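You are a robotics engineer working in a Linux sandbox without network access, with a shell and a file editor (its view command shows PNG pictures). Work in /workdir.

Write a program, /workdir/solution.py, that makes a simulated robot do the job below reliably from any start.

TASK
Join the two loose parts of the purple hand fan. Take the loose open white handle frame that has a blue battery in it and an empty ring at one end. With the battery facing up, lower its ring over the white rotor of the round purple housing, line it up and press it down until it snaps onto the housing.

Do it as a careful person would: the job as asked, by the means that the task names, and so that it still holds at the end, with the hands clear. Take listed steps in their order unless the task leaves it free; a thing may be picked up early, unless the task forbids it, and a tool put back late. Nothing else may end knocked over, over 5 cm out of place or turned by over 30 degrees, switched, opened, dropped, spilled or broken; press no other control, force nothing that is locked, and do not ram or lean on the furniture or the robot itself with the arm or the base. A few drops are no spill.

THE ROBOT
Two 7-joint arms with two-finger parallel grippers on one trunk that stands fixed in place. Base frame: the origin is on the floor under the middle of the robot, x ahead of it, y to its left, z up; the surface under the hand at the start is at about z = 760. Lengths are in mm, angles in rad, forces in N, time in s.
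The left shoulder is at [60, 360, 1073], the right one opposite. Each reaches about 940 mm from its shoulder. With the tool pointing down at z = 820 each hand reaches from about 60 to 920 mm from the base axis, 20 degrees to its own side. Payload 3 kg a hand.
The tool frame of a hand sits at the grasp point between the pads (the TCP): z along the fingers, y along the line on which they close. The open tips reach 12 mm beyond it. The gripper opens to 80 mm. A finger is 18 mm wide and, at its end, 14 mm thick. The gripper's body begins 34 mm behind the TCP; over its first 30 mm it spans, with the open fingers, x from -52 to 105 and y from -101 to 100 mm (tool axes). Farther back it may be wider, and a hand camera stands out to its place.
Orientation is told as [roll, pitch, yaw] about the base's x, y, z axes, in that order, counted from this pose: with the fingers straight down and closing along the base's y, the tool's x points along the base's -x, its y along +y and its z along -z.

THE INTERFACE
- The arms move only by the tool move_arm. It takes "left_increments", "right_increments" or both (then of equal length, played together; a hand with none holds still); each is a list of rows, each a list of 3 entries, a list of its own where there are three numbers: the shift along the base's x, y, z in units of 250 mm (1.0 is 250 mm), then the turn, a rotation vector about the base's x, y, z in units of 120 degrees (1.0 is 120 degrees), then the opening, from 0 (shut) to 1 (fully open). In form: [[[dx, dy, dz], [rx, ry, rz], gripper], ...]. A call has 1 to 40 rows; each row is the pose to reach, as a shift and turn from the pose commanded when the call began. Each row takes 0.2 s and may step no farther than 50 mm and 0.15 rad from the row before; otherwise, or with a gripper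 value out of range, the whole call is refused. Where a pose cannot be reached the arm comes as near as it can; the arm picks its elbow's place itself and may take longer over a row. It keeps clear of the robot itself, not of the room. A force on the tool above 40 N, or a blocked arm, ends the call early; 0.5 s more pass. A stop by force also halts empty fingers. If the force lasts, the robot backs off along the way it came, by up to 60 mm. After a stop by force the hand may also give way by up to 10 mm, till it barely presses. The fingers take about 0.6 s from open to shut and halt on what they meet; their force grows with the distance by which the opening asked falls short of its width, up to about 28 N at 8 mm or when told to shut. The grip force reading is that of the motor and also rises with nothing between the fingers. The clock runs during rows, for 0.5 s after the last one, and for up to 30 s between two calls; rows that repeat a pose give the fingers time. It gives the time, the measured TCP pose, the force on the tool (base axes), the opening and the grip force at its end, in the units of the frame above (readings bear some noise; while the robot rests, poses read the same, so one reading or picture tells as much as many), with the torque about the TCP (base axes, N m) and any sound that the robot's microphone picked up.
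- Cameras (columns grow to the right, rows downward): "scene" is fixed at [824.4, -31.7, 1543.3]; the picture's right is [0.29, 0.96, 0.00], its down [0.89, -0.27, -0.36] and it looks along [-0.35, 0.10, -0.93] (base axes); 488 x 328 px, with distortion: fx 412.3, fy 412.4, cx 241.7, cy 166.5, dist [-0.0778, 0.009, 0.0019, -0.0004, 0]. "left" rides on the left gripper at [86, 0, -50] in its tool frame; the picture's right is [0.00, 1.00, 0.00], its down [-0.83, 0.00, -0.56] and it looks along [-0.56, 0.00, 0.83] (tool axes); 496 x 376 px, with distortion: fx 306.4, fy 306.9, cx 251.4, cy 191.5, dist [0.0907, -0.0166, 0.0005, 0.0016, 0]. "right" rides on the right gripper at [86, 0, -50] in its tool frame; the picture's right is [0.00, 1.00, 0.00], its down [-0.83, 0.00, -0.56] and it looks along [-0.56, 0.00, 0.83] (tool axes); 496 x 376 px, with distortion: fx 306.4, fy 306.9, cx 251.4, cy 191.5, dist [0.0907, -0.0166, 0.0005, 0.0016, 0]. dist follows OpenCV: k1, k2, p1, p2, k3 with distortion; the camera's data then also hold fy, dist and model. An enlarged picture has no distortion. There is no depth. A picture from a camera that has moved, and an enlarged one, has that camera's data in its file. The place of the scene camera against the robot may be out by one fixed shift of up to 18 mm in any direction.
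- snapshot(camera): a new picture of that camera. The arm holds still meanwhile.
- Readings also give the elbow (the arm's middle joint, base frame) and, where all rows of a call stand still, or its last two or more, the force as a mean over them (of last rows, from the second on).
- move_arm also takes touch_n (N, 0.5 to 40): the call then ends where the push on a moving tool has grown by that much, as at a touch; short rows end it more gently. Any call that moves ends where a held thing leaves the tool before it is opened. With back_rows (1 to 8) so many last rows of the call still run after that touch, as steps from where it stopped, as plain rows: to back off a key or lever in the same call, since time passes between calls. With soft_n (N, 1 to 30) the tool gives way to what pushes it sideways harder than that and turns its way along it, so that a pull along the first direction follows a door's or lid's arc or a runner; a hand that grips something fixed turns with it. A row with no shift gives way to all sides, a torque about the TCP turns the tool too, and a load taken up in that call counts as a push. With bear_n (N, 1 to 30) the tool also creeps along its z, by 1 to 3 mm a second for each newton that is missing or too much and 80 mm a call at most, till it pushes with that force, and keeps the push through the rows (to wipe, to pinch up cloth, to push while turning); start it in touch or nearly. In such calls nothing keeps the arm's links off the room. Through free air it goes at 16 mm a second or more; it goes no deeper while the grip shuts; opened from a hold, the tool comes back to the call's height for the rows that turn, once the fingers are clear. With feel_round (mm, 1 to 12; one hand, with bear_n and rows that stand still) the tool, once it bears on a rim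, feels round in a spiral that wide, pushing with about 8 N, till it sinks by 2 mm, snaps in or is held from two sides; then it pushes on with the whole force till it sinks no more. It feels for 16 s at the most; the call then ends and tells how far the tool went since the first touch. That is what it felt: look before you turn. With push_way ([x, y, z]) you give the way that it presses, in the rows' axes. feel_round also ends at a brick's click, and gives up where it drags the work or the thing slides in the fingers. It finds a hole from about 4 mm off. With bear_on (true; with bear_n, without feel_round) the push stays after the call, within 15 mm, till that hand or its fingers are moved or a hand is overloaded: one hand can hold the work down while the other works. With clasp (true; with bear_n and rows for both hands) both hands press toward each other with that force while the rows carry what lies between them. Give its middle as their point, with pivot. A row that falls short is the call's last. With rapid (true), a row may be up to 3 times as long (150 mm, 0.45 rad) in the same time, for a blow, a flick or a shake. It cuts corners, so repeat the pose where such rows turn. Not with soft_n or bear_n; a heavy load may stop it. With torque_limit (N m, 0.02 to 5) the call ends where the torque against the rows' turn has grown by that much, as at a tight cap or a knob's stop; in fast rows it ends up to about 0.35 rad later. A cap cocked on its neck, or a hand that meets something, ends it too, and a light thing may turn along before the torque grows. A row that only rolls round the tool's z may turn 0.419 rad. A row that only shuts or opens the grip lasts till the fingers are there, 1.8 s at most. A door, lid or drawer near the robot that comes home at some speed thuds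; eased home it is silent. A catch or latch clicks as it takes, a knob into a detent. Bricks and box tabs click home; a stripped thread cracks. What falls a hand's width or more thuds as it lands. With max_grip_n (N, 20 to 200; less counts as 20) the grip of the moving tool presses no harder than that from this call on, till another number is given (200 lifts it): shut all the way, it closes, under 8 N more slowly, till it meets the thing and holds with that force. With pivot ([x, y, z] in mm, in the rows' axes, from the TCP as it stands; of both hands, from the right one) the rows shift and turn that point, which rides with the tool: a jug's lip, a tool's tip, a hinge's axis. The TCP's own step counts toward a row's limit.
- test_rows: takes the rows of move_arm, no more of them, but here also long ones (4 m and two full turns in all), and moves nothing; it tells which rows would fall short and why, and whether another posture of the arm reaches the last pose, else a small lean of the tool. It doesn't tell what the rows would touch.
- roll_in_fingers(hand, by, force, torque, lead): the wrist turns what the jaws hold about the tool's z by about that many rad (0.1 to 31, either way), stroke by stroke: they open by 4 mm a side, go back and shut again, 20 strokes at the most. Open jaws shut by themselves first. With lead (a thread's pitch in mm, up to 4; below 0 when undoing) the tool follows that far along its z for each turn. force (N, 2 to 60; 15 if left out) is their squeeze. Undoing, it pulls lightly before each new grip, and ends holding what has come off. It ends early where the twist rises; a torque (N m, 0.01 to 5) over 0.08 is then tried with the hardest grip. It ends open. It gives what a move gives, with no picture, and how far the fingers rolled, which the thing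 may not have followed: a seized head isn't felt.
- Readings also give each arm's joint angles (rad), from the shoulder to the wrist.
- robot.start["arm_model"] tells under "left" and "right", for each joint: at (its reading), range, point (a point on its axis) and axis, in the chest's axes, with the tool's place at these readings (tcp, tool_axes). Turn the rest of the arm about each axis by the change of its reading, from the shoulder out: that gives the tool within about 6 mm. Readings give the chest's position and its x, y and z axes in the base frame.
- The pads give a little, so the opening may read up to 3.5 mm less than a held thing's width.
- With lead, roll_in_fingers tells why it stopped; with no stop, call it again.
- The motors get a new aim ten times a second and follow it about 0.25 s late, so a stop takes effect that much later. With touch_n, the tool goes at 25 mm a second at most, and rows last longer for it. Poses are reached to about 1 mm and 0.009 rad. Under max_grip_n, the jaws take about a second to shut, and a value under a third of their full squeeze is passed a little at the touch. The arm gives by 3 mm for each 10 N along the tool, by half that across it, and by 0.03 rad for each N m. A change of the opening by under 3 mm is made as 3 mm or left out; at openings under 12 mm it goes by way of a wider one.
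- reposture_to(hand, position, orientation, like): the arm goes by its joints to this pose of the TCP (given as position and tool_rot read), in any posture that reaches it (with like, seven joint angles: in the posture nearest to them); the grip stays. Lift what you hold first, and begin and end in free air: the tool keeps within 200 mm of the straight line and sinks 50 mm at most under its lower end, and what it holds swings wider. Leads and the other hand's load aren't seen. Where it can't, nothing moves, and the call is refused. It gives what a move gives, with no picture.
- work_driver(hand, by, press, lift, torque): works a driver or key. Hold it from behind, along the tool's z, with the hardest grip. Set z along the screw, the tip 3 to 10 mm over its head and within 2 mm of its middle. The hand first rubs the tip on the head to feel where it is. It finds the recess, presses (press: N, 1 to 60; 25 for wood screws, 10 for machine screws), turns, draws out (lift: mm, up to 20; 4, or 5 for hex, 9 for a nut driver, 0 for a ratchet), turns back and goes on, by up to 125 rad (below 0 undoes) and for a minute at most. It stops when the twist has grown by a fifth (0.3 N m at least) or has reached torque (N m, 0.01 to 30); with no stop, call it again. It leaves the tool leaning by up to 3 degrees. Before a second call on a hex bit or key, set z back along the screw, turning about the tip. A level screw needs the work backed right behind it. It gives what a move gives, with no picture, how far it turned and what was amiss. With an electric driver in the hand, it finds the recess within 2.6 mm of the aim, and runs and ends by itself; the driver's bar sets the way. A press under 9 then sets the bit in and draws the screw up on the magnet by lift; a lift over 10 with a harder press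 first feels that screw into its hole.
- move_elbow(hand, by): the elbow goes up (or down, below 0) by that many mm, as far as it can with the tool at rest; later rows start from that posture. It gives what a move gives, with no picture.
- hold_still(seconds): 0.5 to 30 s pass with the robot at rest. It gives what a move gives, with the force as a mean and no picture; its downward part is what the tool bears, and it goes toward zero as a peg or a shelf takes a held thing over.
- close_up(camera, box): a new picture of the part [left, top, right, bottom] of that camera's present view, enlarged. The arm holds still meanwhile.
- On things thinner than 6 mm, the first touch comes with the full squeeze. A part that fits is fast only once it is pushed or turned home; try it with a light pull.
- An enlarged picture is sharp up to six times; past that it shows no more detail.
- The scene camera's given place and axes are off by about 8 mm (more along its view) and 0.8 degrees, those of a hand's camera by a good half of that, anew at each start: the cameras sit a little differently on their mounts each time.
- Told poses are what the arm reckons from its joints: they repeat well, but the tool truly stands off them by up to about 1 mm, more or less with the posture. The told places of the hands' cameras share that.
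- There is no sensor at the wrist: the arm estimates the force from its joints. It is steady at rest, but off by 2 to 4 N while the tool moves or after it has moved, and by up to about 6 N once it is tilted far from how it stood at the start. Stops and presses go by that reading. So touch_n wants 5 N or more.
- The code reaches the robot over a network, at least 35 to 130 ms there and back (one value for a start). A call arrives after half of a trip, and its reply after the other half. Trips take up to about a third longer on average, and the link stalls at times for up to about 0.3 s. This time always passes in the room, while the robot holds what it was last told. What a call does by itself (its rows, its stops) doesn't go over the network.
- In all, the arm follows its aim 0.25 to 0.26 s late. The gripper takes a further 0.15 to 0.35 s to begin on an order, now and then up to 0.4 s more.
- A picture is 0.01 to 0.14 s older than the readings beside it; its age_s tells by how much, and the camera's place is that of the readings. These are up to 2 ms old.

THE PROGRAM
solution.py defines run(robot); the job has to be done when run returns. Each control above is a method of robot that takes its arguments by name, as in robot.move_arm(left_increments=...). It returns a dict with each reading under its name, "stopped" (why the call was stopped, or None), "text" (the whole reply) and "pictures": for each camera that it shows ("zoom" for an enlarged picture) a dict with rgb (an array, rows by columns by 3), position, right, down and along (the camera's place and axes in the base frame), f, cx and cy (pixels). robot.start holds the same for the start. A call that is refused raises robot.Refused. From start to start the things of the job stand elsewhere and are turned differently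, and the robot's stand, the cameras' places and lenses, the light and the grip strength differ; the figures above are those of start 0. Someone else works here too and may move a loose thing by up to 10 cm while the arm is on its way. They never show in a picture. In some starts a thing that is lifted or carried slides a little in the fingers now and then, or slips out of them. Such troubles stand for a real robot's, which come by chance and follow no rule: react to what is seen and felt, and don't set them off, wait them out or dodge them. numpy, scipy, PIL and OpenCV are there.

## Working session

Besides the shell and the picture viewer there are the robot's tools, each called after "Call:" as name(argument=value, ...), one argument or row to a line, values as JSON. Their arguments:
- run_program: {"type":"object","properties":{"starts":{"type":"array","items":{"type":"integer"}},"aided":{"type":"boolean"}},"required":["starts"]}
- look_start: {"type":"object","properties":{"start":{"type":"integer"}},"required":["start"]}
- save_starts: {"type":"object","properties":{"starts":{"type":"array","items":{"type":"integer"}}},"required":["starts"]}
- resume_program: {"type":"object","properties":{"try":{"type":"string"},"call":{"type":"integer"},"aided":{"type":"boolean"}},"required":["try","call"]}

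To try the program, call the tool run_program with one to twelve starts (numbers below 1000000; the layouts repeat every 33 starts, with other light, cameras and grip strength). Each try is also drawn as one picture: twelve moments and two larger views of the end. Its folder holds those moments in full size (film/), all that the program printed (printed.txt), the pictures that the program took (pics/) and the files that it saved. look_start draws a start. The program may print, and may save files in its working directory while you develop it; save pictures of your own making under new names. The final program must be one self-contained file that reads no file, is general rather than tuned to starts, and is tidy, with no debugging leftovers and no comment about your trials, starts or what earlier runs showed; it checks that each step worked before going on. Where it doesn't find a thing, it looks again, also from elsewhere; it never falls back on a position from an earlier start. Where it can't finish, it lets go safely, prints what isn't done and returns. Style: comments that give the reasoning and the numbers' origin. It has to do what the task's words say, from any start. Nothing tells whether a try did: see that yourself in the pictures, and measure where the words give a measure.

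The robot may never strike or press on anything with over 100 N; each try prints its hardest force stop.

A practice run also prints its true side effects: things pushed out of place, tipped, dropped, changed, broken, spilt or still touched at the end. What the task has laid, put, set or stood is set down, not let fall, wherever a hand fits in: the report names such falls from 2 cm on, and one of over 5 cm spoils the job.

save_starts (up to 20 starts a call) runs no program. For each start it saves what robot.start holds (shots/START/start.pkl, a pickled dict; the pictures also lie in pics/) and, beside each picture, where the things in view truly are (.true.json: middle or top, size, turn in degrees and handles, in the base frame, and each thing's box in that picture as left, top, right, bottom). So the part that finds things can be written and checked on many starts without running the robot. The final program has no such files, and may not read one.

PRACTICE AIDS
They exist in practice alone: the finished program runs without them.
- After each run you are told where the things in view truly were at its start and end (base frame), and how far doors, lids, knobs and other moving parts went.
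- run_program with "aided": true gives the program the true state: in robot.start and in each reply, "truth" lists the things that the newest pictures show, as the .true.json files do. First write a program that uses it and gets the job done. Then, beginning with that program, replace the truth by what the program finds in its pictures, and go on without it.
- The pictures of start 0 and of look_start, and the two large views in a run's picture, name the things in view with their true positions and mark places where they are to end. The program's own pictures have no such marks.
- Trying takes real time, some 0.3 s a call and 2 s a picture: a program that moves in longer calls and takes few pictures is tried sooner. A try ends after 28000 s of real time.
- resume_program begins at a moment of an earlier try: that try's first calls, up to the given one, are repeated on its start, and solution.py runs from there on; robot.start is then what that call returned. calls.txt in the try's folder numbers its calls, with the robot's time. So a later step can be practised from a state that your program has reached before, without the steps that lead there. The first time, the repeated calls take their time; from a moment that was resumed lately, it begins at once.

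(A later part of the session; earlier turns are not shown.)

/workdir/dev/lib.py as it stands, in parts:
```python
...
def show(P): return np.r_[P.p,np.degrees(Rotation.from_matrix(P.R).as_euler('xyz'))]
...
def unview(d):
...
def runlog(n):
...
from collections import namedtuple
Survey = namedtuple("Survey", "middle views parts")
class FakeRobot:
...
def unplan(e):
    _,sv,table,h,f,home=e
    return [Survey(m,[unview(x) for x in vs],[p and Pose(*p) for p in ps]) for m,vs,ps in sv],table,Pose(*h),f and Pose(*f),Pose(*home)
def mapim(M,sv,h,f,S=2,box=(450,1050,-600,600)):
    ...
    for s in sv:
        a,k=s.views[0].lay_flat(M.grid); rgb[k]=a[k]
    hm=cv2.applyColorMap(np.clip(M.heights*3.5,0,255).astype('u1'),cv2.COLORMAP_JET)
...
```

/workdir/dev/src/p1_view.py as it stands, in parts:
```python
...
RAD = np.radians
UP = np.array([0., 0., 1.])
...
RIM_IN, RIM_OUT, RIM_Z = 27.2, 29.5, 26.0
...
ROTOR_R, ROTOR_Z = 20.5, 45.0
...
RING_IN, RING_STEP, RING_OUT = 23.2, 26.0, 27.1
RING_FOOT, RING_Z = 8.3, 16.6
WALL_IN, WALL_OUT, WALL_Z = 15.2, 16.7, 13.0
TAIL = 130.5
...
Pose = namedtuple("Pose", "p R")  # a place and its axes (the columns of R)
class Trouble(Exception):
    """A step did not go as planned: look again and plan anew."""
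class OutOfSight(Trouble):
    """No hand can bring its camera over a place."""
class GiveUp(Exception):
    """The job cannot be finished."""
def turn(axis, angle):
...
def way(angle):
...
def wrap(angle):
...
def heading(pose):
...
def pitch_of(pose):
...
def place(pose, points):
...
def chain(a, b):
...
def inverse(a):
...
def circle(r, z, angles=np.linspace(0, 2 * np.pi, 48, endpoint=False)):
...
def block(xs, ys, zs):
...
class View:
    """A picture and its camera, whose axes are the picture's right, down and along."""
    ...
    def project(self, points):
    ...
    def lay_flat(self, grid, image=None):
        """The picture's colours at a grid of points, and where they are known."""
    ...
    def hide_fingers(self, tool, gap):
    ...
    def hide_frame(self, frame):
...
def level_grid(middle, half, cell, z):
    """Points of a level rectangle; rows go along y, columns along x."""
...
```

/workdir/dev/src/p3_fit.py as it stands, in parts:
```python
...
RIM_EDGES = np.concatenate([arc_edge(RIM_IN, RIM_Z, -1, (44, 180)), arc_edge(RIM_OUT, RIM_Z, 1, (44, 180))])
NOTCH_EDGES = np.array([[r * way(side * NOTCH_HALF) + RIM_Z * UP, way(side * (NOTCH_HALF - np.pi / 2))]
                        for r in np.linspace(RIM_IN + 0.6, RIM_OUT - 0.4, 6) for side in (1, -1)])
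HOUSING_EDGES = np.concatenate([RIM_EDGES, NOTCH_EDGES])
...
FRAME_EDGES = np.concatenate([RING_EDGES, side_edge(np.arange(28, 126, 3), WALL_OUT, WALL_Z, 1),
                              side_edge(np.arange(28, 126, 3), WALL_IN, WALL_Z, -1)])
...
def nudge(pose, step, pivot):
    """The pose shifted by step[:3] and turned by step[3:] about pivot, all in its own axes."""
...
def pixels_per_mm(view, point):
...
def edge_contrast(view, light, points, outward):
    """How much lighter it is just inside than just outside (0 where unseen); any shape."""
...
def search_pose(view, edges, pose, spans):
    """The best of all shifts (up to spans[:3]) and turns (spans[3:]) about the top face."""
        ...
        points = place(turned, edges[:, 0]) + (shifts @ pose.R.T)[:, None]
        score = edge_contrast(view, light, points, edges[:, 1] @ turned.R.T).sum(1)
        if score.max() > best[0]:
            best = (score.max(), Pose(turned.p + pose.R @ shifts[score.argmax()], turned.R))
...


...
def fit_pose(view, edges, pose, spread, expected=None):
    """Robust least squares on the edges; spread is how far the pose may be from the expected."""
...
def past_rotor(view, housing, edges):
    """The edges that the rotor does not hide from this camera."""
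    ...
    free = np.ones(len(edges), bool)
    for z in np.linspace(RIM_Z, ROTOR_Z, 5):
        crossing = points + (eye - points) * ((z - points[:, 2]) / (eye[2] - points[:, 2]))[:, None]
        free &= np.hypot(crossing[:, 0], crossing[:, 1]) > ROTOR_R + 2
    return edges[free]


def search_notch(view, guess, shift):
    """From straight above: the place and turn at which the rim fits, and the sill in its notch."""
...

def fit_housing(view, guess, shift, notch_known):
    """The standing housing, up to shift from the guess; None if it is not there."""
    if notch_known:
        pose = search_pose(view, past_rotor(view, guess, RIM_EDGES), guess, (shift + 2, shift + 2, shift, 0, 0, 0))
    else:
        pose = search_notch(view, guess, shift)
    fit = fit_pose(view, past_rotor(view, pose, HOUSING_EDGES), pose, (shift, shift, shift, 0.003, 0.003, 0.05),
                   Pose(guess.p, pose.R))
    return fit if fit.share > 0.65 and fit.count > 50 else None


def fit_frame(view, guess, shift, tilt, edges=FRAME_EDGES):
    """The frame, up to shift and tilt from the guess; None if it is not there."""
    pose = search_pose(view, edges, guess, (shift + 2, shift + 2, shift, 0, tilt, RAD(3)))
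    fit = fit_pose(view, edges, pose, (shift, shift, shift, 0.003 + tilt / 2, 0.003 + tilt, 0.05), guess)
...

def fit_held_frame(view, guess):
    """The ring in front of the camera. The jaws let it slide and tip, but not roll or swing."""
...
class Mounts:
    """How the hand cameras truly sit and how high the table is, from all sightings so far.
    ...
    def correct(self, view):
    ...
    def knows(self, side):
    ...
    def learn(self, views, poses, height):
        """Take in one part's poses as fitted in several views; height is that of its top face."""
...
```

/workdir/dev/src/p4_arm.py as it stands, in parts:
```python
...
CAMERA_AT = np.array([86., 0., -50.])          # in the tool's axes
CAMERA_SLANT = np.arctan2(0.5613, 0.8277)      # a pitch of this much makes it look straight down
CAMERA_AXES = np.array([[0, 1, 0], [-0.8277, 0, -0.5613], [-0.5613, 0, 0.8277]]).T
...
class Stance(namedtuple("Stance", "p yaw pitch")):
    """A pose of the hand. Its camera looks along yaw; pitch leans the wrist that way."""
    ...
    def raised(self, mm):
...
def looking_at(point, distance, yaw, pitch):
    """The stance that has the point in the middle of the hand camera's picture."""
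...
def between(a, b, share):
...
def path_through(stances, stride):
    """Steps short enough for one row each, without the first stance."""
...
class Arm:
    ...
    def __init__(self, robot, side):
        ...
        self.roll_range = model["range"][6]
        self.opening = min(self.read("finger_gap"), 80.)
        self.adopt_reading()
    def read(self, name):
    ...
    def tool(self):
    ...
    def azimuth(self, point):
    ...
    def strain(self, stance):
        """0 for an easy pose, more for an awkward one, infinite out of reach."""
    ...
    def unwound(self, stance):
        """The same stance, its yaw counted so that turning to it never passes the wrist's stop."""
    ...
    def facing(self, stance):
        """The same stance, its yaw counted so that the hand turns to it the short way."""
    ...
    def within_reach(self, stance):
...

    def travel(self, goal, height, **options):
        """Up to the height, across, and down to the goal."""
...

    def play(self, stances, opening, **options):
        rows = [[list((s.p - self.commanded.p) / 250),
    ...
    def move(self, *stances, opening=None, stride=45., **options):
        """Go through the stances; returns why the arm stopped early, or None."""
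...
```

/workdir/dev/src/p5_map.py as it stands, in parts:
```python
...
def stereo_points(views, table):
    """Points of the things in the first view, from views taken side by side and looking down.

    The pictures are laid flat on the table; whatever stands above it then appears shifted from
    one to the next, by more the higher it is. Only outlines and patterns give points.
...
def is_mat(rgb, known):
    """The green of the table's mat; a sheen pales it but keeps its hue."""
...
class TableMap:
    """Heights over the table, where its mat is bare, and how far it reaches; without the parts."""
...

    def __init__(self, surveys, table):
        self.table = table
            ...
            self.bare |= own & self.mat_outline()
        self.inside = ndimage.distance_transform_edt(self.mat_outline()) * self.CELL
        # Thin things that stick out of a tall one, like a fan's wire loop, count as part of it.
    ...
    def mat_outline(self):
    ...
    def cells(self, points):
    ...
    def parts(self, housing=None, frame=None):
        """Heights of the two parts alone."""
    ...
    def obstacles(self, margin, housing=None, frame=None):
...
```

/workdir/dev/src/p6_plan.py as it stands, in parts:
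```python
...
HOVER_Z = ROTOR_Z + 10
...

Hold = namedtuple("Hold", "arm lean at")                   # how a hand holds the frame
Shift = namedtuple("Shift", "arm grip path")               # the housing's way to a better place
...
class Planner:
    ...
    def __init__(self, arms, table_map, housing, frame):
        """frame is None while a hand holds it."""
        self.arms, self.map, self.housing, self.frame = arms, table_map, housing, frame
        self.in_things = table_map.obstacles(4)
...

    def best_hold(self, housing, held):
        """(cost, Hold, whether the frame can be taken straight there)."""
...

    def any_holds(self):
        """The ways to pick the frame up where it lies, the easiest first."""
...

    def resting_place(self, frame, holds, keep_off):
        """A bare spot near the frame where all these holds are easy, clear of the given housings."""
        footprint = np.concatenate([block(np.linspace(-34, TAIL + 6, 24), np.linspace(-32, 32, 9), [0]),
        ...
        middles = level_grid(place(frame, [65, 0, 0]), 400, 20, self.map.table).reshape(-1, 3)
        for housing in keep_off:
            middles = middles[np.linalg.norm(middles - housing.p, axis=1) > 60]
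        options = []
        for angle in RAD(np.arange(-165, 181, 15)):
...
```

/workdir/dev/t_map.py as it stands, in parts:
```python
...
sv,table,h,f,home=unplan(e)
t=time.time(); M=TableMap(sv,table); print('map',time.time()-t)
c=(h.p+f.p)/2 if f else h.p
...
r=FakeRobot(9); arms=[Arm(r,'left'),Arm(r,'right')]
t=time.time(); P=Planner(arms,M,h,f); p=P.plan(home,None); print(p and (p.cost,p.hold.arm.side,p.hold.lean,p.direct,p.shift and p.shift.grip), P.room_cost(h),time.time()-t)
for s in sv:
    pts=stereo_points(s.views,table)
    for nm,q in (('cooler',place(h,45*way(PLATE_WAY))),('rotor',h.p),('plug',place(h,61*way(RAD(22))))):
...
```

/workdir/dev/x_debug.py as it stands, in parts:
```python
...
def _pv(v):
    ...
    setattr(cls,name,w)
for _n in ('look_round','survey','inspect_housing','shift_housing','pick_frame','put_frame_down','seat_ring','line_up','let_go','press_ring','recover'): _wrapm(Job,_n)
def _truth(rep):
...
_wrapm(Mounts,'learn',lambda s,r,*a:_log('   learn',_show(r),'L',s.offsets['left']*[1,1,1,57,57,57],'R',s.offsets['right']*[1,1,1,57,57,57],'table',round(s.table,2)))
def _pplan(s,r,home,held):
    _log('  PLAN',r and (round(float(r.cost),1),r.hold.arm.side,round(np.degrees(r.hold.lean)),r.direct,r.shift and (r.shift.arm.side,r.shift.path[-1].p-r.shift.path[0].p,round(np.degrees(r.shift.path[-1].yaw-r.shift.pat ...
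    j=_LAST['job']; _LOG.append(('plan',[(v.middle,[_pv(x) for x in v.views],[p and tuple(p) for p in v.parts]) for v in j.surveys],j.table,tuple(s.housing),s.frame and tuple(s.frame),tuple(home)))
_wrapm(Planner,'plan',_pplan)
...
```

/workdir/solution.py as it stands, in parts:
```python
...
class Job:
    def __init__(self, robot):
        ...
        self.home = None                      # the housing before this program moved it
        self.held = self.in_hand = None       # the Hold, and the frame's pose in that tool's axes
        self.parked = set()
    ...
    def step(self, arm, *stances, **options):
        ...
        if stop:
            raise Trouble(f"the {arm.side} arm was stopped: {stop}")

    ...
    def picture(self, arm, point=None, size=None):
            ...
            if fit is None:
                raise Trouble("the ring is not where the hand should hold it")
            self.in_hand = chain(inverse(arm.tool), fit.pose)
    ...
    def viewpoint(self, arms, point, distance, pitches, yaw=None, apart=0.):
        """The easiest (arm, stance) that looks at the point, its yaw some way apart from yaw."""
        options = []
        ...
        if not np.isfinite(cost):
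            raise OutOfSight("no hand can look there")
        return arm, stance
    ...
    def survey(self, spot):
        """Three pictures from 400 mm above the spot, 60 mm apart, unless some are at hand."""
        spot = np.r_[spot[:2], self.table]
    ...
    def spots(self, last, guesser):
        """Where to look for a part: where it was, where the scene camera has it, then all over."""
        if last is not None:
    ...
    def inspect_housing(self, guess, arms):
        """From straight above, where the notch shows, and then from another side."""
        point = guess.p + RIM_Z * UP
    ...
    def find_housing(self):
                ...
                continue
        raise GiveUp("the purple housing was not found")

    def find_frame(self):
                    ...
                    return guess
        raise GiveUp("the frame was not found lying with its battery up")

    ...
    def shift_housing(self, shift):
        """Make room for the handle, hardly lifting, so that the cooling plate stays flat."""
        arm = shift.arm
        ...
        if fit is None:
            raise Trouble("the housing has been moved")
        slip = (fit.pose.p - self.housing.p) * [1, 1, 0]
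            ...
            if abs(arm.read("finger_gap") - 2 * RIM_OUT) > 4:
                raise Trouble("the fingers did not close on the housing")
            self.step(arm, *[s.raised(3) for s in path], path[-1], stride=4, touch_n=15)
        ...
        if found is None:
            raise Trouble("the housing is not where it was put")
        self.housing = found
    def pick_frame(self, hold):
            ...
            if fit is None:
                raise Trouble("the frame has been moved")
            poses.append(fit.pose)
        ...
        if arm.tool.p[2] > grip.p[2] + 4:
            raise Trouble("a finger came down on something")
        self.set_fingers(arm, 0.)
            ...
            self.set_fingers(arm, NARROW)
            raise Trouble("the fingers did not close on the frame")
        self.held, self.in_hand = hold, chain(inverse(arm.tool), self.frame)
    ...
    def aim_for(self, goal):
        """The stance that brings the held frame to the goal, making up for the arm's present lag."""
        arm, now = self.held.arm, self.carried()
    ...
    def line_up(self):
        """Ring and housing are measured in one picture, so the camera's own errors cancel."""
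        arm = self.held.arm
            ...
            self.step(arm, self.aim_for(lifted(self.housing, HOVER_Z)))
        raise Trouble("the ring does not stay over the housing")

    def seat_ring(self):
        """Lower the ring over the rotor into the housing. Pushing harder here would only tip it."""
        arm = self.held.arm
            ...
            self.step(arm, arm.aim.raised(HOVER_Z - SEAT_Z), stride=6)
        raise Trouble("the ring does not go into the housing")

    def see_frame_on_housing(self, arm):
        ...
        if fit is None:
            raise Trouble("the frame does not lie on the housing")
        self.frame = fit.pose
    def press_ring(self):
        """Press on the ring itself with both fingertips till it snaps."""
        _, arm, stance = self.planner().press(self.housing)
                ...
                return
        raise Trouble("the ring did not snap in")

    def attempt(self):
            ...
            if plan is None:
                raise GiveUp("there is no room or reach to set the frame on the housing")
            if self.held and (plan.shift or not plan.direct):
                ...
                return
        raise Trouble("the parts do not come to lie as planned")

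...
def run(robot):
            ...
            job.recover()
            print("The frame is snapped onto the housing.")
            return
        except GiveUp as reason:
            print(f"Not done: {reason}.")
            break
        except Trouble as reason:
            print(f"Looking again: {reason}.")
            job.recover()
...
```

View /workdir/dev/m.png

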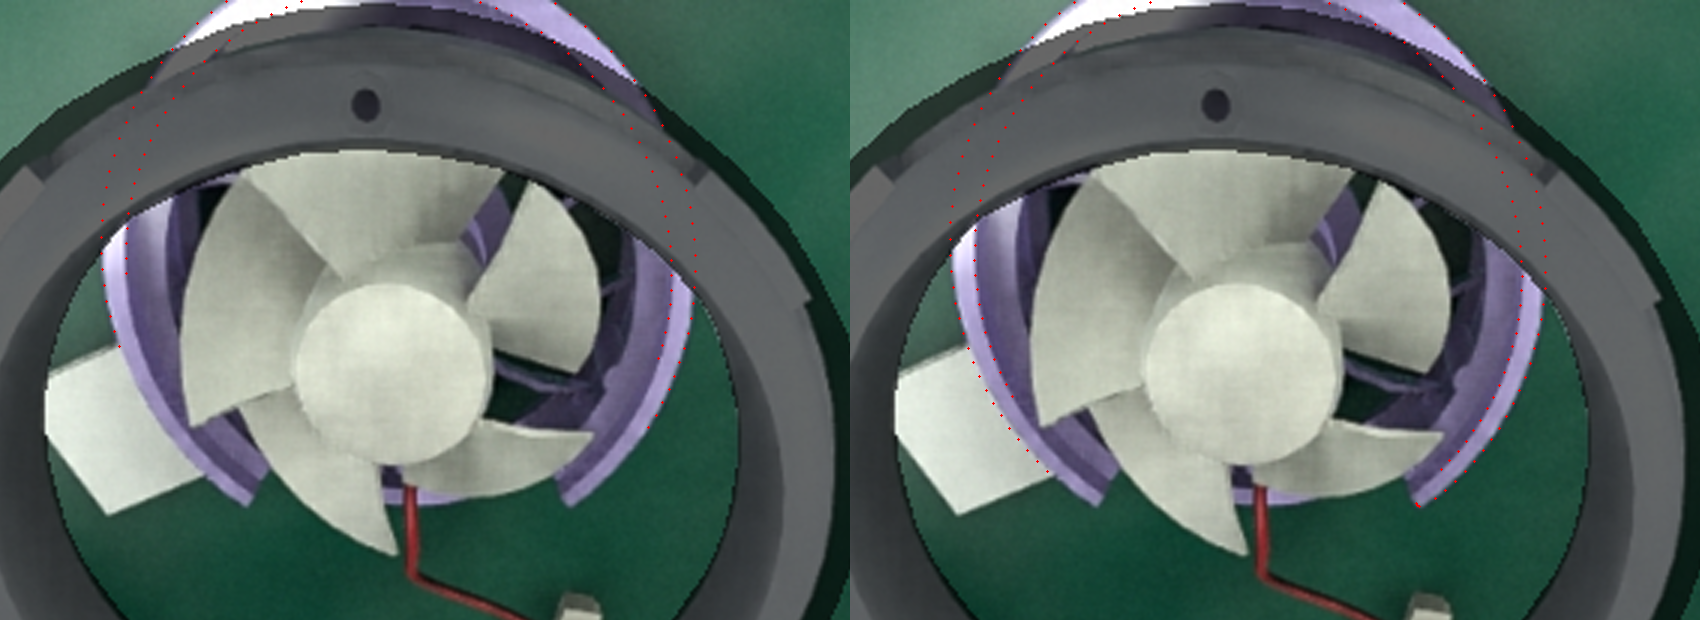

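```bash
cd /workdir
python - <<'E'
s=open('dev/src/p3_fit.py').read()
s=s.replace('''    for z in np.linspace(RIM_Z, ROTOR_Z, 5):
        crossing = points + (eye - points) * ((z - points[:, 2]) / (eye[2] - points[:, 2]))[:, None]
        free &= np.hypot(crossing[:, 0], crossing[:, 1]) > ROTOR_R + 2
''','''    # Toward its top the blades are narrow and mostly leave the view free.
    for z, radius in np.linspace((RIM_Z, ROTOR_R + 2), (ROTOR_Z, ROTOR_R - 5), 5):
        crossing = points + (eye - points) * ((z - points[:, 2]) / (eye[2] - points[:, 2]))[:, None]
        free &= np.hypot(crossing[:, 0], crossing[:, 1]) > radius
''')
a=s.index('def fit_housing'); b=s.index('def fit_frame')
s=s[:a]+'''def fit_housing(view, guess, shift, notch_known):
    """The standing housing, up to shift from the guess; None if it is not there."""
    if notch_known:
        pose = search_pose(view, past_rotor(view, guess, RIM_EDGES), guess, (shift + 2, shift + 2, shift, 0, 0, 0))
    else:
        pose = search_notch(view, guess, shift)
    edges, spread = past_rotor(view, pose, HOUSING_EDGES), (shift, shift, shift, 0.003, 0.003, 0.05)
    pose = fit_pose(view, edges, pose, spread, Pose(guess.p, pose.R)).pose
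    pose = search_pose(view, NOTCH_EDGES, pose, (0, 0, 0, 0, 0, RAD(8)))
    fit = fit_pose(view, edges, pose, spread, Pose(guess.p, pose.R))
    return fit if fit.share > 0.62 and fit.count > 45 else None


'''+s[b:]
s=s.replace('''        score = edge_contrast(view, light, points, edges[:, 1] @ turned.R.T).sum(1)
''','''        score = edge_contrast(view, light, points, edges[:, 1] @ turned.R.T).sum(1) - np.abs(angles).sum() / 5
''')
open('dev/src/p3_fit.py','w').write(s)
E
cat > dev/t_refit.py <<'E'
exec(open('dev/lib.py').read())
import time
for n in sys.argv[2:]:
  for i,e in enumerate(runlog(int(n))):
    if e[0]!=sys.argv[1]: continue
    name,d,g,a,r=e; t=time.time(); f=globals()[name](unview(d),Pose(*g),*a)
    print(n,i,r and (show(Pose(*r[0])),round(float(r[1]),2),r[2]),'=>',f and (show(f.pose),round(float(f.share),2),f.count),round(time.time()-t,1))
E
python dev/t_refit.py fit_housing 19 | sed 's/array//g'
```

```text
19 0 (([ 748.28, -229.2 ,  761.72,    0.  ,    0.  ,   94.32]), 1.0, 196) => (([ 748.27, -229.2 ,  761.72,    0.  ,    0.  ,   94.27]), 1.0, 196) 0.8
19 1 (([ 752.88, -230.5 ,  762.79,   -0.  ,   -0.  ,   94.06]), 0.97, 110) => (([ 752.79, -230.43,  763.11,    0.01,   -0.03,   94.14]), 0.96, 182) 0.4
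19 6 None => (([ 752.79, -227.13,  760.53,   -0.01,    0.  ,   94.39]), 0.85, 87) 0.0
19 10 (([ 752.4 , -225.97,  761.04,    0.  ,   -0.  ,   88.  ]), 1.0, 158) => (([ 752.4 , -225.97,  761.04,    0.  ,   -0.  ,   88.  ]), 1.0, 156) 0.3
19 11 (([ 752.24, -226.79,  760.37,   -0.  ,    0.  ,   89.58]), 0.96, 138) => (([ 752.18, -226.81,  760.63,   -0.01,    0.  ,   93.94]), 0.99, 138) 0.1
19 14 None => (([ 752.42, -226.41,  759.75,   -0.02,    0.  ,   94.36]), 0.87, 86) 0.0
19 18 (([ 752.06, -226.31,  759.85,    0.  ,   -0.  ,   92.  ]), 1.0, 164) => (([ 752.06, -226.33,  759.83,    0.  ,   -0.  ,   85.  ]), 0.98, 165) 0.3
19 19 (([ 752.31, -226.36,  759.45,    0.  ,    0.  ,   93.69]), 1.0, 134) => (([ 752.27, -226.38,  759.63,   -0.  ,    0.  ,   93.76]), 1.0, 137) 0.1
19 22 None => (([ 752.  , -226.46,  759.56,   -0.01,    0.01,   94.35]), 0.84, 85) 0.0
19 26 (([ 752.13, -226.05,  760.34,    0.  ,   -0.  ,   94.53]), 1.0, 181) => (([ 752.12, -226.04,  760.34,    0.  ,   -0.  ,   94.45]), 1.0, 180) 0.3
19 27 (([ 752.29, -226.38,  760.19,    0.  ,   -0.  ,   93.8 ]), 1.0, 134) => (([ 752.24, -226.4 ,  760.43,   -0.01,   -0.01,   93.82]), 0.99, 150) 0.1
19 30 None => (([ 752.7 , -225.99,  759.3 ,    0.  ,   -0.  ,   94.06]), 1.0, 52) 0.0
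```

```bash
cd /workdir; python - <<'E'
s=open('dev/src/p6_plan.py').read()
s=s.replace('''        """frame is None while a hand holds it."""
''','')
a=s.index('    def best_hold'); b=s.index('    def any_holds')
s=s[:a]+'''    def best_hold(self, housing):
        """(cost, Hold, whether the frame can be taken straight from where it lies)."""
        options = []
        for hold in [Hold(arm, lean, GRIP_AT) for arm in self.arms for lean in LEANS]:
            seat, hover = (holding(lifted(housing, z), hold) for z in (SEAT_Z, HOVER_Z))
            cost = max(self.hand_cost(hold.arm, seat, NARROW, self.in_things), hold.arm.strain(hover))
            if np.isfinite(cost):
                fetch = self.pick_cost(self.frame, hold)
                options.append((cost + min(fetch, 12), hold, fetch < 12))
        return min(options, key=lambda option: option[0], default=(np.inf, None, False))

    def plan(self, home):
        """The cheapest way to join the parts; the housing stays within safe moves from home."""
        places = [(0, None)] + [(6 + 5 * abs(angle) + abs(slide) / 10, shifted(home, angle, slide))
                                for angle in RAD(np.arange(-50, 51, 10)) for slide in (0, -13, -26, -38, 10, 20)]
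        places = [(cost + self.room_cost(goal or self.housing), goal) for cost, goal in places]
        best = Plan(58, None, None, False)
        for cost, goal in sorted(places, key=lambda entry: entry[0]):
            if cost >= best.cost:
                break
            hold_cost, hold, direct = self.best_hold(goal or self.housing)
            cost, shift = cost + hold_cost, None
            if cost < best.cost:
                cost += self.press(goal or self.housing)[0]
            if cost < best.cost and goal:
                shift_cost, shift = self.shift(goal)
                cost += shift_cost
            if cost < best.cost:
                best = Plan(cost, shift, hold, direct)
        return best if best.hold else None

'''+s[b:]
s=s.replace('''    def resting_place(self, frame, holds, keep_off):
        """A bare spot near the frame where all these holds are easy, clear of the given housings."""''','''    def resting_place(self, frame, holds, keep_off):
        """A bare spot near the frame where all these holds are easy, keep_off from the housing."""''')
s=s.replace('''        for housing in keep_off:
            middles = middles[np.linalg.norm(middles - housing.p, axis=1) > 60]
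''','')
s=s.replace('''            for housing in keep_off:
                free &= np.linalg.norm(points - housing.p, axis=2).min(1) > RIM_OUT + 15
''','''            free &= np.linalg.norm(points - self.housing.p, axis=2).min(1) > keep_off
''')
open('dev/src/p6_plan.py','w').write(s)
E
cat > dev/src/p7_job.py <<'E'
# ----------------------------------------------------------------------------------- the job

Survey = namedtuple("Survey", "middle views")
RING_MIDDLE = np.array([0, 0, RING_FOOT])
TALLEST = 70.0                    # no thing on this kind of bench stands higher


class Job:
    def __init__(self, robot):
        self.robot = robot
        self.arms = [Arm(robot, "left"), Arm(robot, "right")]
        self.mounts = Mounts()
        self.surveys, self.map = [], None
        self.housing = self.frame = None      # where they were last seen
        self.home = None                      # the housing before this program moved it
        self.held = self.in_hand = None       # the Hold, and the frame's pose in that tool's axes
        self.parked = set()

    @property
    def table(self):
        return self.mounts.table

    def carried(self):
        return chain(self.held.arm.tool, self.in_hand)

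    def planner(self):
        return Planner(self.arms, self.map, self.housing, self.frame)

    # ---- moving

    def park(self, arm):
        if arm not in self.parked:
            angle = RAD(20) * np.sign(arm.shoulder[1])
            arm.travel(Stance(arm.shoulder * [1, 1, 0] + 550 * way(angle) + (self.table + 270) * UP, angle, 0.),
                       self.table + 200, opening=80.)
            self.parked.add(arm)

    def go(self, arm, stance, opening=80.):
        """Take an empty hand to the stance, over everything on the table."""
        self.park(self.arms[arm is self.arms[0]])
        self.parked.discard(arm)
        arm.travel(stance, self.table + TALLEST + 40, opening=opening)

    def step(self, arm, *stances, **options):
        stop = arm.move(*stances, **options)
        if stop:
            raise Trouble(f"the {arm.side} arm was stopped: {stop}")

    def set_fingers(self, arm, opening):
        arm.play([arm.aim] * 5, opening)

    # ---- looking

    def picture(self, arm):
        view = View(self.robot.snapshot(camera=arm.side)["pictures"][arm.side], arm.side)
        self.mounts.correct(view).hide_fingers(arm.tool, arm.read("finger_gap"))
        return view

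    def close_up(self, arm, point, size):
        """An enlarged picture that reaches about size mm to each side of the point."""
        whole = View(self.robot.start["pictures"][arm.side], arm.side)
        whole.told = chain(arm.tool, Pose(CAMERA_AT, CAMERA_AXES))
        limits = np.array(whole.clear.shape[::-1])
        half = np.minimum(size * pixels_per_mm(self.mounts.correct(whole), point) / limits[1], 0.5) * limits
        middle = np.clip(whole.project(point), half, limits - half)
        box = [int(v) for v in np.r_[middle - half, middle + half]]
        view = View(self.robot.close_up(camera=arm.side, box=box)["pictures"]["zoom"], arm.side)
        self.mounts.correct(view).hide_fingers(arm.tool, arm.read("finger_gap"))
        return view

    def look_through_ring(self):
        """Measure how the frame sits in the fingers; returns the view with the frame masked."""
        arm = self.held.arm
        view = self.picture(arm)
        fit = fit_held_frame(view, self.carried())
        if fit is None:
            raise Trouble("the ring is not where the hand should hold it")
        self.in_hand = chain(inverse(arm.tool), fit.pose)
        view.hide_frame(fit.pose)
        return view

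    def viewpoint(self, arms, point, distance, pitches, yaw=None, apart=0.):
        """The easiest (arm, stance) that looks at the point, its yaw some way apart from yaw."""
        options = []
        for arm in arms:
            for angle in RAD(np.arange(0, 360, 15)):
                for k, pitch in enumerate(pitches):
                    stance = arm.unwound(looking_at(point, distance, angle, pitch))
                    cost = 3 * k + 0.3 * abs(stance.yaw - arm.aim.yaw) + np.linalg.norm(point - arm.shoulder) / 100
                    if yaw is None or abs(wrap(angle - yaw)) >= apart:
                        # The margin of 40 mm leaves room to step aside for further pictures.
                        cost += arm.strain(stance._replace(p=stance.p + 40 * way(arm.azimuth(stance.p))))
                        options.append((cost + arm.strain(stance), arm, stance))
        cost, arm, stance = min(options, key=lambda option: option[0])
        if not np.isfinite(cost):
            raise OutOfSight("no hand can look there")
        return arm, stance

    def survey(self, spot):
        """Three pictures from 400 mm above the spot, 60 mm apart, unless some are at hand."""
        spot = np.r_[spot[:2], self.table]
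        for survey in self.surveys:
            if np.linalg.norm(survey.middle - spot) < 90:
                return survey
        arm, stance = self.viewpoint(self.arms, spot, 400, [CAMERA_SLANT, RAD(20)])
        self.go(arm, stance)
        views = [self.picture(arm)]
        for side in (1, -1):
            self.step(arm, stance._replace(p=stance.p - 60 * way(arm.azimuth(stance.p) + side * np.pi / 4)))
            views.append(self.picture(arm))
        self.surveys.append(Survey(spot, views))
        return self.surveys[-1]

    def spots(self, last, guesser, offset):
        """Where to look for a part: where it was, where the scene camera has it, then all over."""
        if last is not None:
            yield place(last, offset)
        for fresh in (False, True):
            if fresh:
                for arm in self.arms:
                    self.park(arm)
            scene = (self.robot.snapshot(camera="scene") if fresh else self.robot.start)["pictures"]["scene"]
            for _, guess in guesser(View(scene), (650, 0), (400, 800), self.table)[:2]:
                yield place(guess, offset)
        for y in (-150, 150, -450, 450):
            for x in (780, 550):
                yield np.array([x, y, self.table])

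    def guesses(self, last, guesser, offset):
        """Likely poses of a part, from the hand cameras' surveys of one spot after another."""
        tried = []
        for spot in self.spots(last, guesser, offset):
            try:
                survey = self.survey(spot)
            except OutOfSight:
                continue
            if not any(survey is other for other in tried):
                tried.append(survey)
                view = self.mounts.correct(survey.views[0])
                yield from (guess for score, guess in guesser(view, survey.middle, 240, self.table)[:2] if score > 0.1)

    def inspect_housing(self, guess, arms):
        """From straight above, where the notch shows, and then from another side."""
        point = guess.p + RIM_Z * UP
        arm, stance = self.viewpoint(arms, point, 165, [CAMERA_SLANT, RAD(24)])
        self.go(arm, stance)
        first = self.close_up(arm, point, 50)
        fit = fit_housing(first, guess, 8, False)
        if fit is None:
            return None
        self.go(*self.viewpoint([arm], point, 165, [RAD(10), RAD(22), CAMERA_SLANT], stance.yaw, RAD(75)))
        second = self.close_up(arm, point, 50)
        again = fit_housing(second, fit.pose, 7, True)
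        return again and self.mounts.learn([first, second], [fit.pose, again.pose], RIM_Z)

    def find_housing(self):
        last = self.housing
        for guess in self.guesses(last, housing_guesses, [0, 0, 0]):
            found = self.inspect_housing(guess, self.arms)
            if found:
                off = last and chain(inverse(last), found)
                if last is None or np.linalg.norm(off.p) > 12 or abs(heading(off)) > RAD(12):
                    self.home = found
                return found
        raise GiveUp("the purple housing was not found")

    def find_frame(self):
        for guess in self.guesses(self.frame, frame_guesses, [50, 0, 0]):
            return guess
        raise GiveUp("the frame was not found lying with its battery up")

    def look_round(self):
        self.surveys = []
        self.housing = self.find_housing()
        self.frame = self.find_frame()
        # Each part needs the map all round it.
        for point in (self.housing.p, place(self.frame, [50, 0, 0])):
            self.survey(point)
        surveys = [[self.mounts.correct(view) for view in survey.views] for survey in self.surveys]
        self.map = TableMap(surveys, self.table, self.housing, self.frame)

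    # ---- acting

    def shift_housing(self, shift):
        """Make room for the handle, hardly lifting, so that the cooling plate stays flat."""
        arm = shift.arm
        if not self.mounts.knows(arm.side):
            self.inspect_housing(self.housing, [arm])
        self.go(arm, shift.grip._replace(p=shift.grip.p + 75 * UP + 20 * way(shift.grip.yaw)), WIDE)
        fit = fit_housing(self.picture(arm), self.housing, 3, True)
        if fit is None:
            raise Trouble("the housing has been moved")
        slip = (fit.pose.p - self.housing.p) * [1, 1, 0]
        turns = arm.aim.yaw - shift.grip.yaw
        path = [Stance(s.p + slip, s.yaw + turns, s.pitch) for s in shift.path]
        self.step(arm, path[0].raised(36))
        self.step(arm, path[0], stride=6, touch_n=10)
        self.set_fingers(arm, 0.)
        try:
            if abs(arm.read("finger_gap") - 2 * RIM_OUT) > 4:
                raise Trouble("the fingers did not close on the housing")
            self.step(arm, *[s.raised(3) for s in path], path[-1], stride=4, touch_n=15)
        finally:
            self.set_fingers(arm, WIDE)
            self.housing = Pose(np.r_[arm.tool.p[:2], self.table], turn("z", arm.aim.yaw - path[0].yaw) @ self.housing.R)
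        self.step(arm, arm.aim.raised(40), stride=10)
        found = self.inspect_housing(self.housing, [arm])
        if found is None:
            raise Trouble("the housing is not where it was put")
        self.housing = found

    def pick_frame(self, hold):
        arm = hold.arm
        views, poses = [], []
        grip = holding(self.frame, hold)
        if not self.mounts.knows(arm.side):
            self.go(*self.viewpoint([arm], place(self.frame, [40, 0, RING_Z]), 200,
                                    [CAMERA_SLANT, RAD(20)], grip.yaw, RAD(60)))
            views.append(self.picture(arm))
        self.go(arm, arm.within_reach(grip.raised(75)._replace(pitch=grip.pitch + RAD(12))))
        views.append(self.picture(arm))
        for view in views:
            fit = fit_frame(view, self.frame, 7, 0)
            if fit is None:
                raise Trouble("the frame has been moved")
            poses.append(fit.pose)
        self.frame = self.mounts.learn(views, poses, RING_Z)
        self.take_frame(hold)

    def take_frame(self, hold):
        arm = hold.arm
        grip = arm.facing(holding(self.frame, hold))
        self.step(arm, grip.raised(30), opening=NARROW)
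        arm.move(grip, stride=6, touch_n=8)
        if arm.tool.p[2] > grip.p[2] + 4:
            raise Trouble("a finger came down on something")
        self.set_fingers(arm, 0.)
        if abs(arm.read("finger_gap") - 2 * WALL_OUT) > 2.5:
            self.set_fingers(arm, NARROW)
            raise Trouble("the fingers did not close on the frame")
        self.held, self.in_hand = hold, chain(inverse(arm.tool), self.frame)

    def aim_for(self, goal):
        """The stance that brings the held frame to the goal, making up for the arm's present lag."""
        arm, now = self.held.arm, self.carried()
        aim = Stance(arm.aim.p, arm.aim.yaw + wrap(heading(goal) - heading(now)),
                     arm.aim.pitch + pitch_of(goal) - pitch_of(now))
        ring = place(self.in_hand, RING_MIDDLE)
        wanted = place(arm.aim.pose, ring) + place(goal, RING_MIDDLE) - place(now, RING_MIDDLE)
        return aim._replace(p=wanted - aim.pose.R @ ring)

    def carry(self, goal):
        """Take the frame to a stance, as low as its way allows, so that a slip does no harm."""
        arm = self.held.arm
        depth_in = self.map.obstacles(15, housing=self.housing)
        body = np.concatenate([place(self.in_hand, FOOTPRINT), hand_points(2 * WALL_OUT)])
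        for height in np.arange(25, TALLEST + 60, 10) + self.table:
            route = arm.route(goal, height)
            if all(depth_in(place(s.pose, body)) < -8 for s in route[1:-1]):
                break
        arm.travel(goal, height)

    def let_go(self):
        arm = self.held.arm
        self.frame = self.carried()
        self.set_fingers(arm, NARROW)
        self.held = None
        self.step(arm, arm.aim.raised(35), stride=8)

    def put_frame_down(self, spot):
        """A frame that has tipped in the fingers is levelled again by the table."""
        arm = self.held.arm
        down = holding(spot, self.held)
        self.carry(down.raised(35))
        self.step(arm, arm.facing(down).raised(15), stride=8, touch_n=15)
        arm.move(arm.facing(down).raised(-1), stride=3, touch_n=12)
        self.let_go()
        self.frame = spot

    def line_up(self):
        """Ring and housing are measured in one picture, so the camera's own errors cancel."""
        arm = self.held.arm
        for _ in range(4):
            fit = fit_housing(self.look_through_ring(), self.housing, 2, True)
            if fit is None:
                raise Trouble("the housing has been moved")
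            self.housing = Pose(np.r_[fit.pose.p[:2], self.table], turn("z", heading(fit.pose)))
            off = chain(inverse(self.housing), self.carried())
            if np.hypot(*off.p[:2]) < 1.5 and abs(heading(off)) < RAD(1.5) and abs(pitch_of(off)) < RAD(2):
                return
            self.step(arm, self.aim_for(lifted(self.housing, HOVER_Z)))
        raise Trouble("the ring does not stay over the housing")

    def seat_ring(self):
        """Lower the ring over the rotor into the housing. Pushing harder here would only tip it."""
        arm = self.held.arm
        self.carry(self.aim_for(lifted(self.housing, HOVER_Z)))
        for _ in range(3):
            self.line_up()
            for height in (HOVER_Z - 6, SEAT_Z + 14, SEAT_Z + 9, SEAT_Z + 6):
                self.step(arm, self.aim_for(lifted(self.housing, height)), stride=5, touch_n=8)
            arm.move(self.aim_for(lifted(self.housing, SEAT_Z - 1.5)), stride=1.5, touch_n=8)
            self.look_through_ring()
            if self.carried().p[2] < self.table + SEAT_Z + 2:
                return
            self.step(arm, arm.aim.raised(HOVER_Z - SEAT_Z), stride=6)
        raise Trouble("the ring does not go into the housing")

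    def see_frame_on_housing(self, arm):
        guess = nudge(lifted(self.housing, SEAT_Z), np.array([0, 0, 0, 0, RAD(7), 0]), np.array([RIM_OUT, 0, 0]))
        stance = looking_at(place(guess, [20, 0, RING_Z]), 170, heading(guess), RAD(20))
        if np.isfinite(arm.strain(stance)):
            self.go(arm, stance)
        else:
            self.go(*self.viewpoint([arm], place(guess, [20, 0, RING_Z]), 170, [CAMERA_SLANT, RAD(20)]))
        view = self.picture(arm)
        up = np.array([SEAT_Z * UP, np.zeros(3)])
        fit = fit_frame(view, guess, 3, RAD(6), past_rotor(view, self.housing, FRAME_EDGES + up) - up)
        if fit is None:
            raise Trouble("the frame does not lie on the housing")
        self.frame = fit.pose

    def press_ring(self):
        """Press on the ring itself with both fingertips till it snaps."""
        _, arm, stance = self.planner().press(self.housing)
        for force in (24, 32):
            self.see_frame_on_housing(arm)
            self.go(arm, stance.raised(25), NARROW)
            stance = arm.facing(stance)
            self.step(arm, stance.raised(9), stride=8, touch_n=10)
            arm.move(stance.raised(-25), stride=1.5, touch_n=force)
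            snapped = "snap" in str(arm.reading.get("heard"))
            self.step(arm, stance.raised(30), stride=8)
            if snapped:
                self.see_frame_on_housing(arm)
                return
        raise Trouble("the ring did not snap in")

    def pass_frame_on(self, planner, hold):
        """Lay the frame where it can be taken with this hold."""
        for first in planner.any_holds()[:3]:
            spot = planner.resting_place(self.frame, [first, hold], RIM_OUT + 15)
            if spot:
                self.pick_frame(first)
                self.put_frame_down(spot)
                return
        raise GiveUp("the frame cannot be brought into reach of the hand that has to set it")

    def attempt(self):
        self.look_round()
        for _ in range(5):
            planner = self.planner()
            plan = planner.plan(self.home)
            if plan is None:
                raise GiveUp("there is no room or reach to set the frame on the housing")
            if plan.shift:
                self.shift_housing(plan.shift)
            elif not plan.direct:
                self.pass_frame_on(planner, plan.hold)
            else:
                self.pick_frame(plan.hold)
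                self.seat_ring()
                self.let_go()
                self.press_ring()
                return
        raise Trouble("the parts do not come to lie as planned")

    def clear_hands(self):
        """Lay down a frame that is still held, and lift both hands off the table's things."""
        if self.held:
            arm = self.held.arm
            arm.move(arm.aim.raised(max(self.table + HOVER_Z + 15 - arm.aim.p[2], 0)), stride=6)
            if abs(arm.read("finger_gap") - 2 * WALL_OUT) > 4:
                self.frame, self.held = self.carried(), None
        if self.held:
            # The housing may have been moved, by 100 mm at most.
            spots = (self.planner().resting_place(self.carried(), [self.held], RIM_OUT + r) for r in (115, 60, 15))
            self.put_frame_down(next(filter(None, spots), self.frame))
        for arm in self.arms:
            if arm.aim.p[2] < self.table + TALLEST + 30:
                arm.move(arm.aim.raised(self.table + TALLEST + 40 - arm.aim.p[2]), stride=15)


def run(robot):
    job = Job(robot)
    for _ in range(7):
        try:
            job.attempt()
            job.clear_hands()
            print("The frame is snapped onto the housing.")
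            return
        except GiveUp as reason:
            print(f"Not done: {reason}.")
            break
        except Trouble as reason:
            print(f"Looking again: {reason}.")
            job.clear_hands()
E
python - <<'E'
s=open('dev/src/p4_arm.py').read()
a=s.index('    def travel'); b=s.index('    def play')
s=s[:a]+'''    def route(self, goal, height):
        """Up to the height, across, and down to the goal."""
        goal = self.unwound(goal)
        start, end = (s.raised(max(height - s.p[2], 0)) for s in (self.aim, goal))
        via = [end]
        if abs(end.yaw - start.yaw) > 1:
            # A wide turn is made with the hand upright, which keeps the wrist bent.
            via = [between(start, end, k)._replace(pitch=0.) for k in (0.25, 0.75)] + via
        return [start, *[self.within_reach(s) for s in path_through([start] + via, 40)], goal]

    def travel(self, goal, height, **options):
        stop = self.move(*self.route(goal, height), **options)
        if stop:
            raise Trouble(f"the {self.side} arm stopped on its way: {stop}")
        if abs(self.read("joint angles")[2]) > 0.6 and self.strain(goal) < 0.5:
            self.reading = self.robot.move_elbow(hand=self.side, by=150)

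'''+s[b:]
open('dev/src/p4_arm.py','w').write(s)
s=open('dev/src/p5_map.py').read()
a=s.index('    def __init__(self, surveys'); b=s.index('        self.inside =')
s=s[:a]+'''    def __init__(self, surveys, table, housing, frame):
        self.table = table
        self.grid = level_grid((650, 0), (550, 900), self.CELL, table)
        self.heights = np.zeros(self.grid.shape[:2], np.float32)
        self.bare = np.zeros(self.grid.shape[:2], bool)
        for views in surveys:
            points = stereo_points(views, table)
            np.maximum.at(self.heights, self.cells(points), points[:, 2] - table)
            for view in views:
                self.bare |= is_mat(*view.lay_flat(self.grid))
        own = ndimage.distance_transform_edt(self.parts(housing, frame) == 0) * self.CELL < 12
        self.heights[own] = 0
        self.bare |= own & self.mat_outline()
'''+s[b:]
open('dev/src/p5_map.py','w').write(s)
s=open('dev/src/p6_plan.py').read()
s=s.replace('''Hold = namedtuple''','''FOOTPRINT = np.concatenate([circle(RING_OUT, RING_FOOT)[::3], block(np.linspace(25, TAIL, 12), [-17, 0, 17], [0])])

Hold = namedtuple''',1).replace("rotor\n\nFOOTPRINT","rotor\nFOOTPRINT")
open('dev/src/p6_plan.py','w').write(s)
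s=open('dev/x_debug.py').read()
s=s.replace("def _pplan(s,r,home,held):","def _pplan(s,r,home):").replace("""[(v.middle,[_pv(x) for x in v.views],[p and tuple(p) for p in v.parts]) for v in j.surveys]""","[[_pv(x) for x in v.views] for v in j.surveys]").replace("'recover'","'clear_hands','carry','pass_frame_on'")
open('dev/x_debug.py','w').write(s)
s=open('dev/lib.py').read()
s=s.replace("[Survey(m,[unview(x) for x in vs],[p and Pose(*p) for p in ps]) for m,vs,ps in sv]","[[unview(x) for x in vs] for vs in sv]").replace("s.views[0].lay_flat","s[0].lay_flat")
open('dev/lib.py','w').write(s)
s=open('dev/t_map.py').read()
s=s.replace("TableMap(sv,table)","TableMap(sv,table,h,f)").replace("P.plan(home,None)","P.plan(home)").replace("s.views,table","s,table")
open('dev/t_map.py','w').write(s)
E
dev/build.sh dev/x_debug.py
```

```text
1375 solution.py
```

Call:
run_program(
  starts=[9],
  aided=true,
)

```text
start 9: the program ran to its end; ended at 81 s after 51 calls; force stops 0; side effects: none; picture: runs/020_start9/film.png
truly, at the start (base frame, mm): motor housing middle [752.0, -226.0, 773.0], turned -175.0 degrees; small screw middle [479.0, -450.0, 761.0], turned 16.0 degrees; screw tray middle [634.0, -443.0, 773.0], turned -129.0 degrees; battery cell middle [733.0, 3.0, 772.0], turned -135.0 degrees; small screw middle [486.0, -473.0, 761.0], turned 36.0 degrees; small screw middle [494.0, -477.0, 761.0], turned -109.0 degrees; small screw middle [490.0, -479.0, 761.0], turned -123.0 degrees; small screw middle [495.0, -487.0, 761.0], turned 71.0 degrees; small screw middle [517.0, -492.0, 761.0], turned -94.0 degrees; small screw middle [509.0, -493.0, 761.0], turned -67.0 degrees; small screw middle [488.0, -488.0, 761.0], turned 50.0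 degrees; small screw middle [502.0, -494.0, 761.0], turned 142.0 degrees; small screw middle [482.0, -486.0, 761.0], turned -118.0 degrees; small screw middle [470.0, -480.0, 761.0], turned -159.0 degrees; small screw middle [491.0, -494.0, 761.0], turned -23.0 degrees; small screw middle [503.0, -499.0, 761.0], turned -6.0 degrees
truly, at the end (base frame, mm): motor housing middle [753.0, -226.0, 776.0], turned -177.0 degrees; fan rotor middle [753.0, -223.0, 796.0], turned to 0.2 degrees (shut 0.0, open 360.0); fan button middle [733.0, -189.0, 780.0], slid to -0.0 (shut 0.0, open 1.0); handle frame middle [749.0, -173.0, 781.0], turned -176.0 degrees; motor lead middle [742.0, -190.0, 770.0]; battery cell middle [747.0, -139.0, 777.0], turned -176.0 degrees; motor plug middle [722.0, -174.0, 764.0], turned 161.0 degrees; handle screw middle [813.0, -154.0, 782.0], turned -115.0 degrees; cooling plate middle [789.0, -202.0, 762.0], turned 124.0 degrees; round hanging loop middle [800.0, -147.0, 769.0], turned -115.0 degrees; handle frame middle [879.0, -185.0, 781.0], turned -115.0 degrees; rear shell middle [879.0, -185.0, 793.0], turned -115.0 degrees; fan button middle [885.0, -206.0, 780.0], slid to -0.0 (shut 0.0, open 1.0); fan rotor middle [924.0, -206.0, 796.0], turned to -0.0 degrees (shut 0.0, open 360.0); square hanging loop middle [593.0, -262.0, 761.0], turned 159.0 degrees; hand fan middle [927.0, -207.0, 776.0], turned -115.0 degrees
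truly, parts that move: fan rotor turns from 0 (shut) to 360 (open) degrees: 0 at the start, 0 to 0 on the way, 0 at the end; fan rotor turns from 0 (shut) to 360 (open) degrees: -0 at the start, -0 to -0 on the way, -0 at the end; fan button slides from 0 (shut) to 1 (open) mm: -0 at the start, -0 to -0 on the way, -0 at the end; fan rotor turns from 0 (shut) to 360 (open) degrees: -0 at the start, -0 to -0 on the way, -0 at the end; fan rotor turns from 0 (shut) to 360 (open) degrees: -0 at the start, -0 to -0 on the way, -0 at the end; fan rotor turns from 0 (shut) to 360 (open) degrees: 0 at the start, 0 to 0.3 on the way, 0.3 at the end; fan rotor turns from 0 (shut) to 360 (open) degrees: 0.2 at the start, 0.2 to 0.2 on the way, 0.2 at the end; fan rotor turns from 0 (shut) to 360 (open) degrees: 0.2 at the start, 0.2 to 0.2 on the way, 0.2 at the end
The frame is snapped onto the housing.
```

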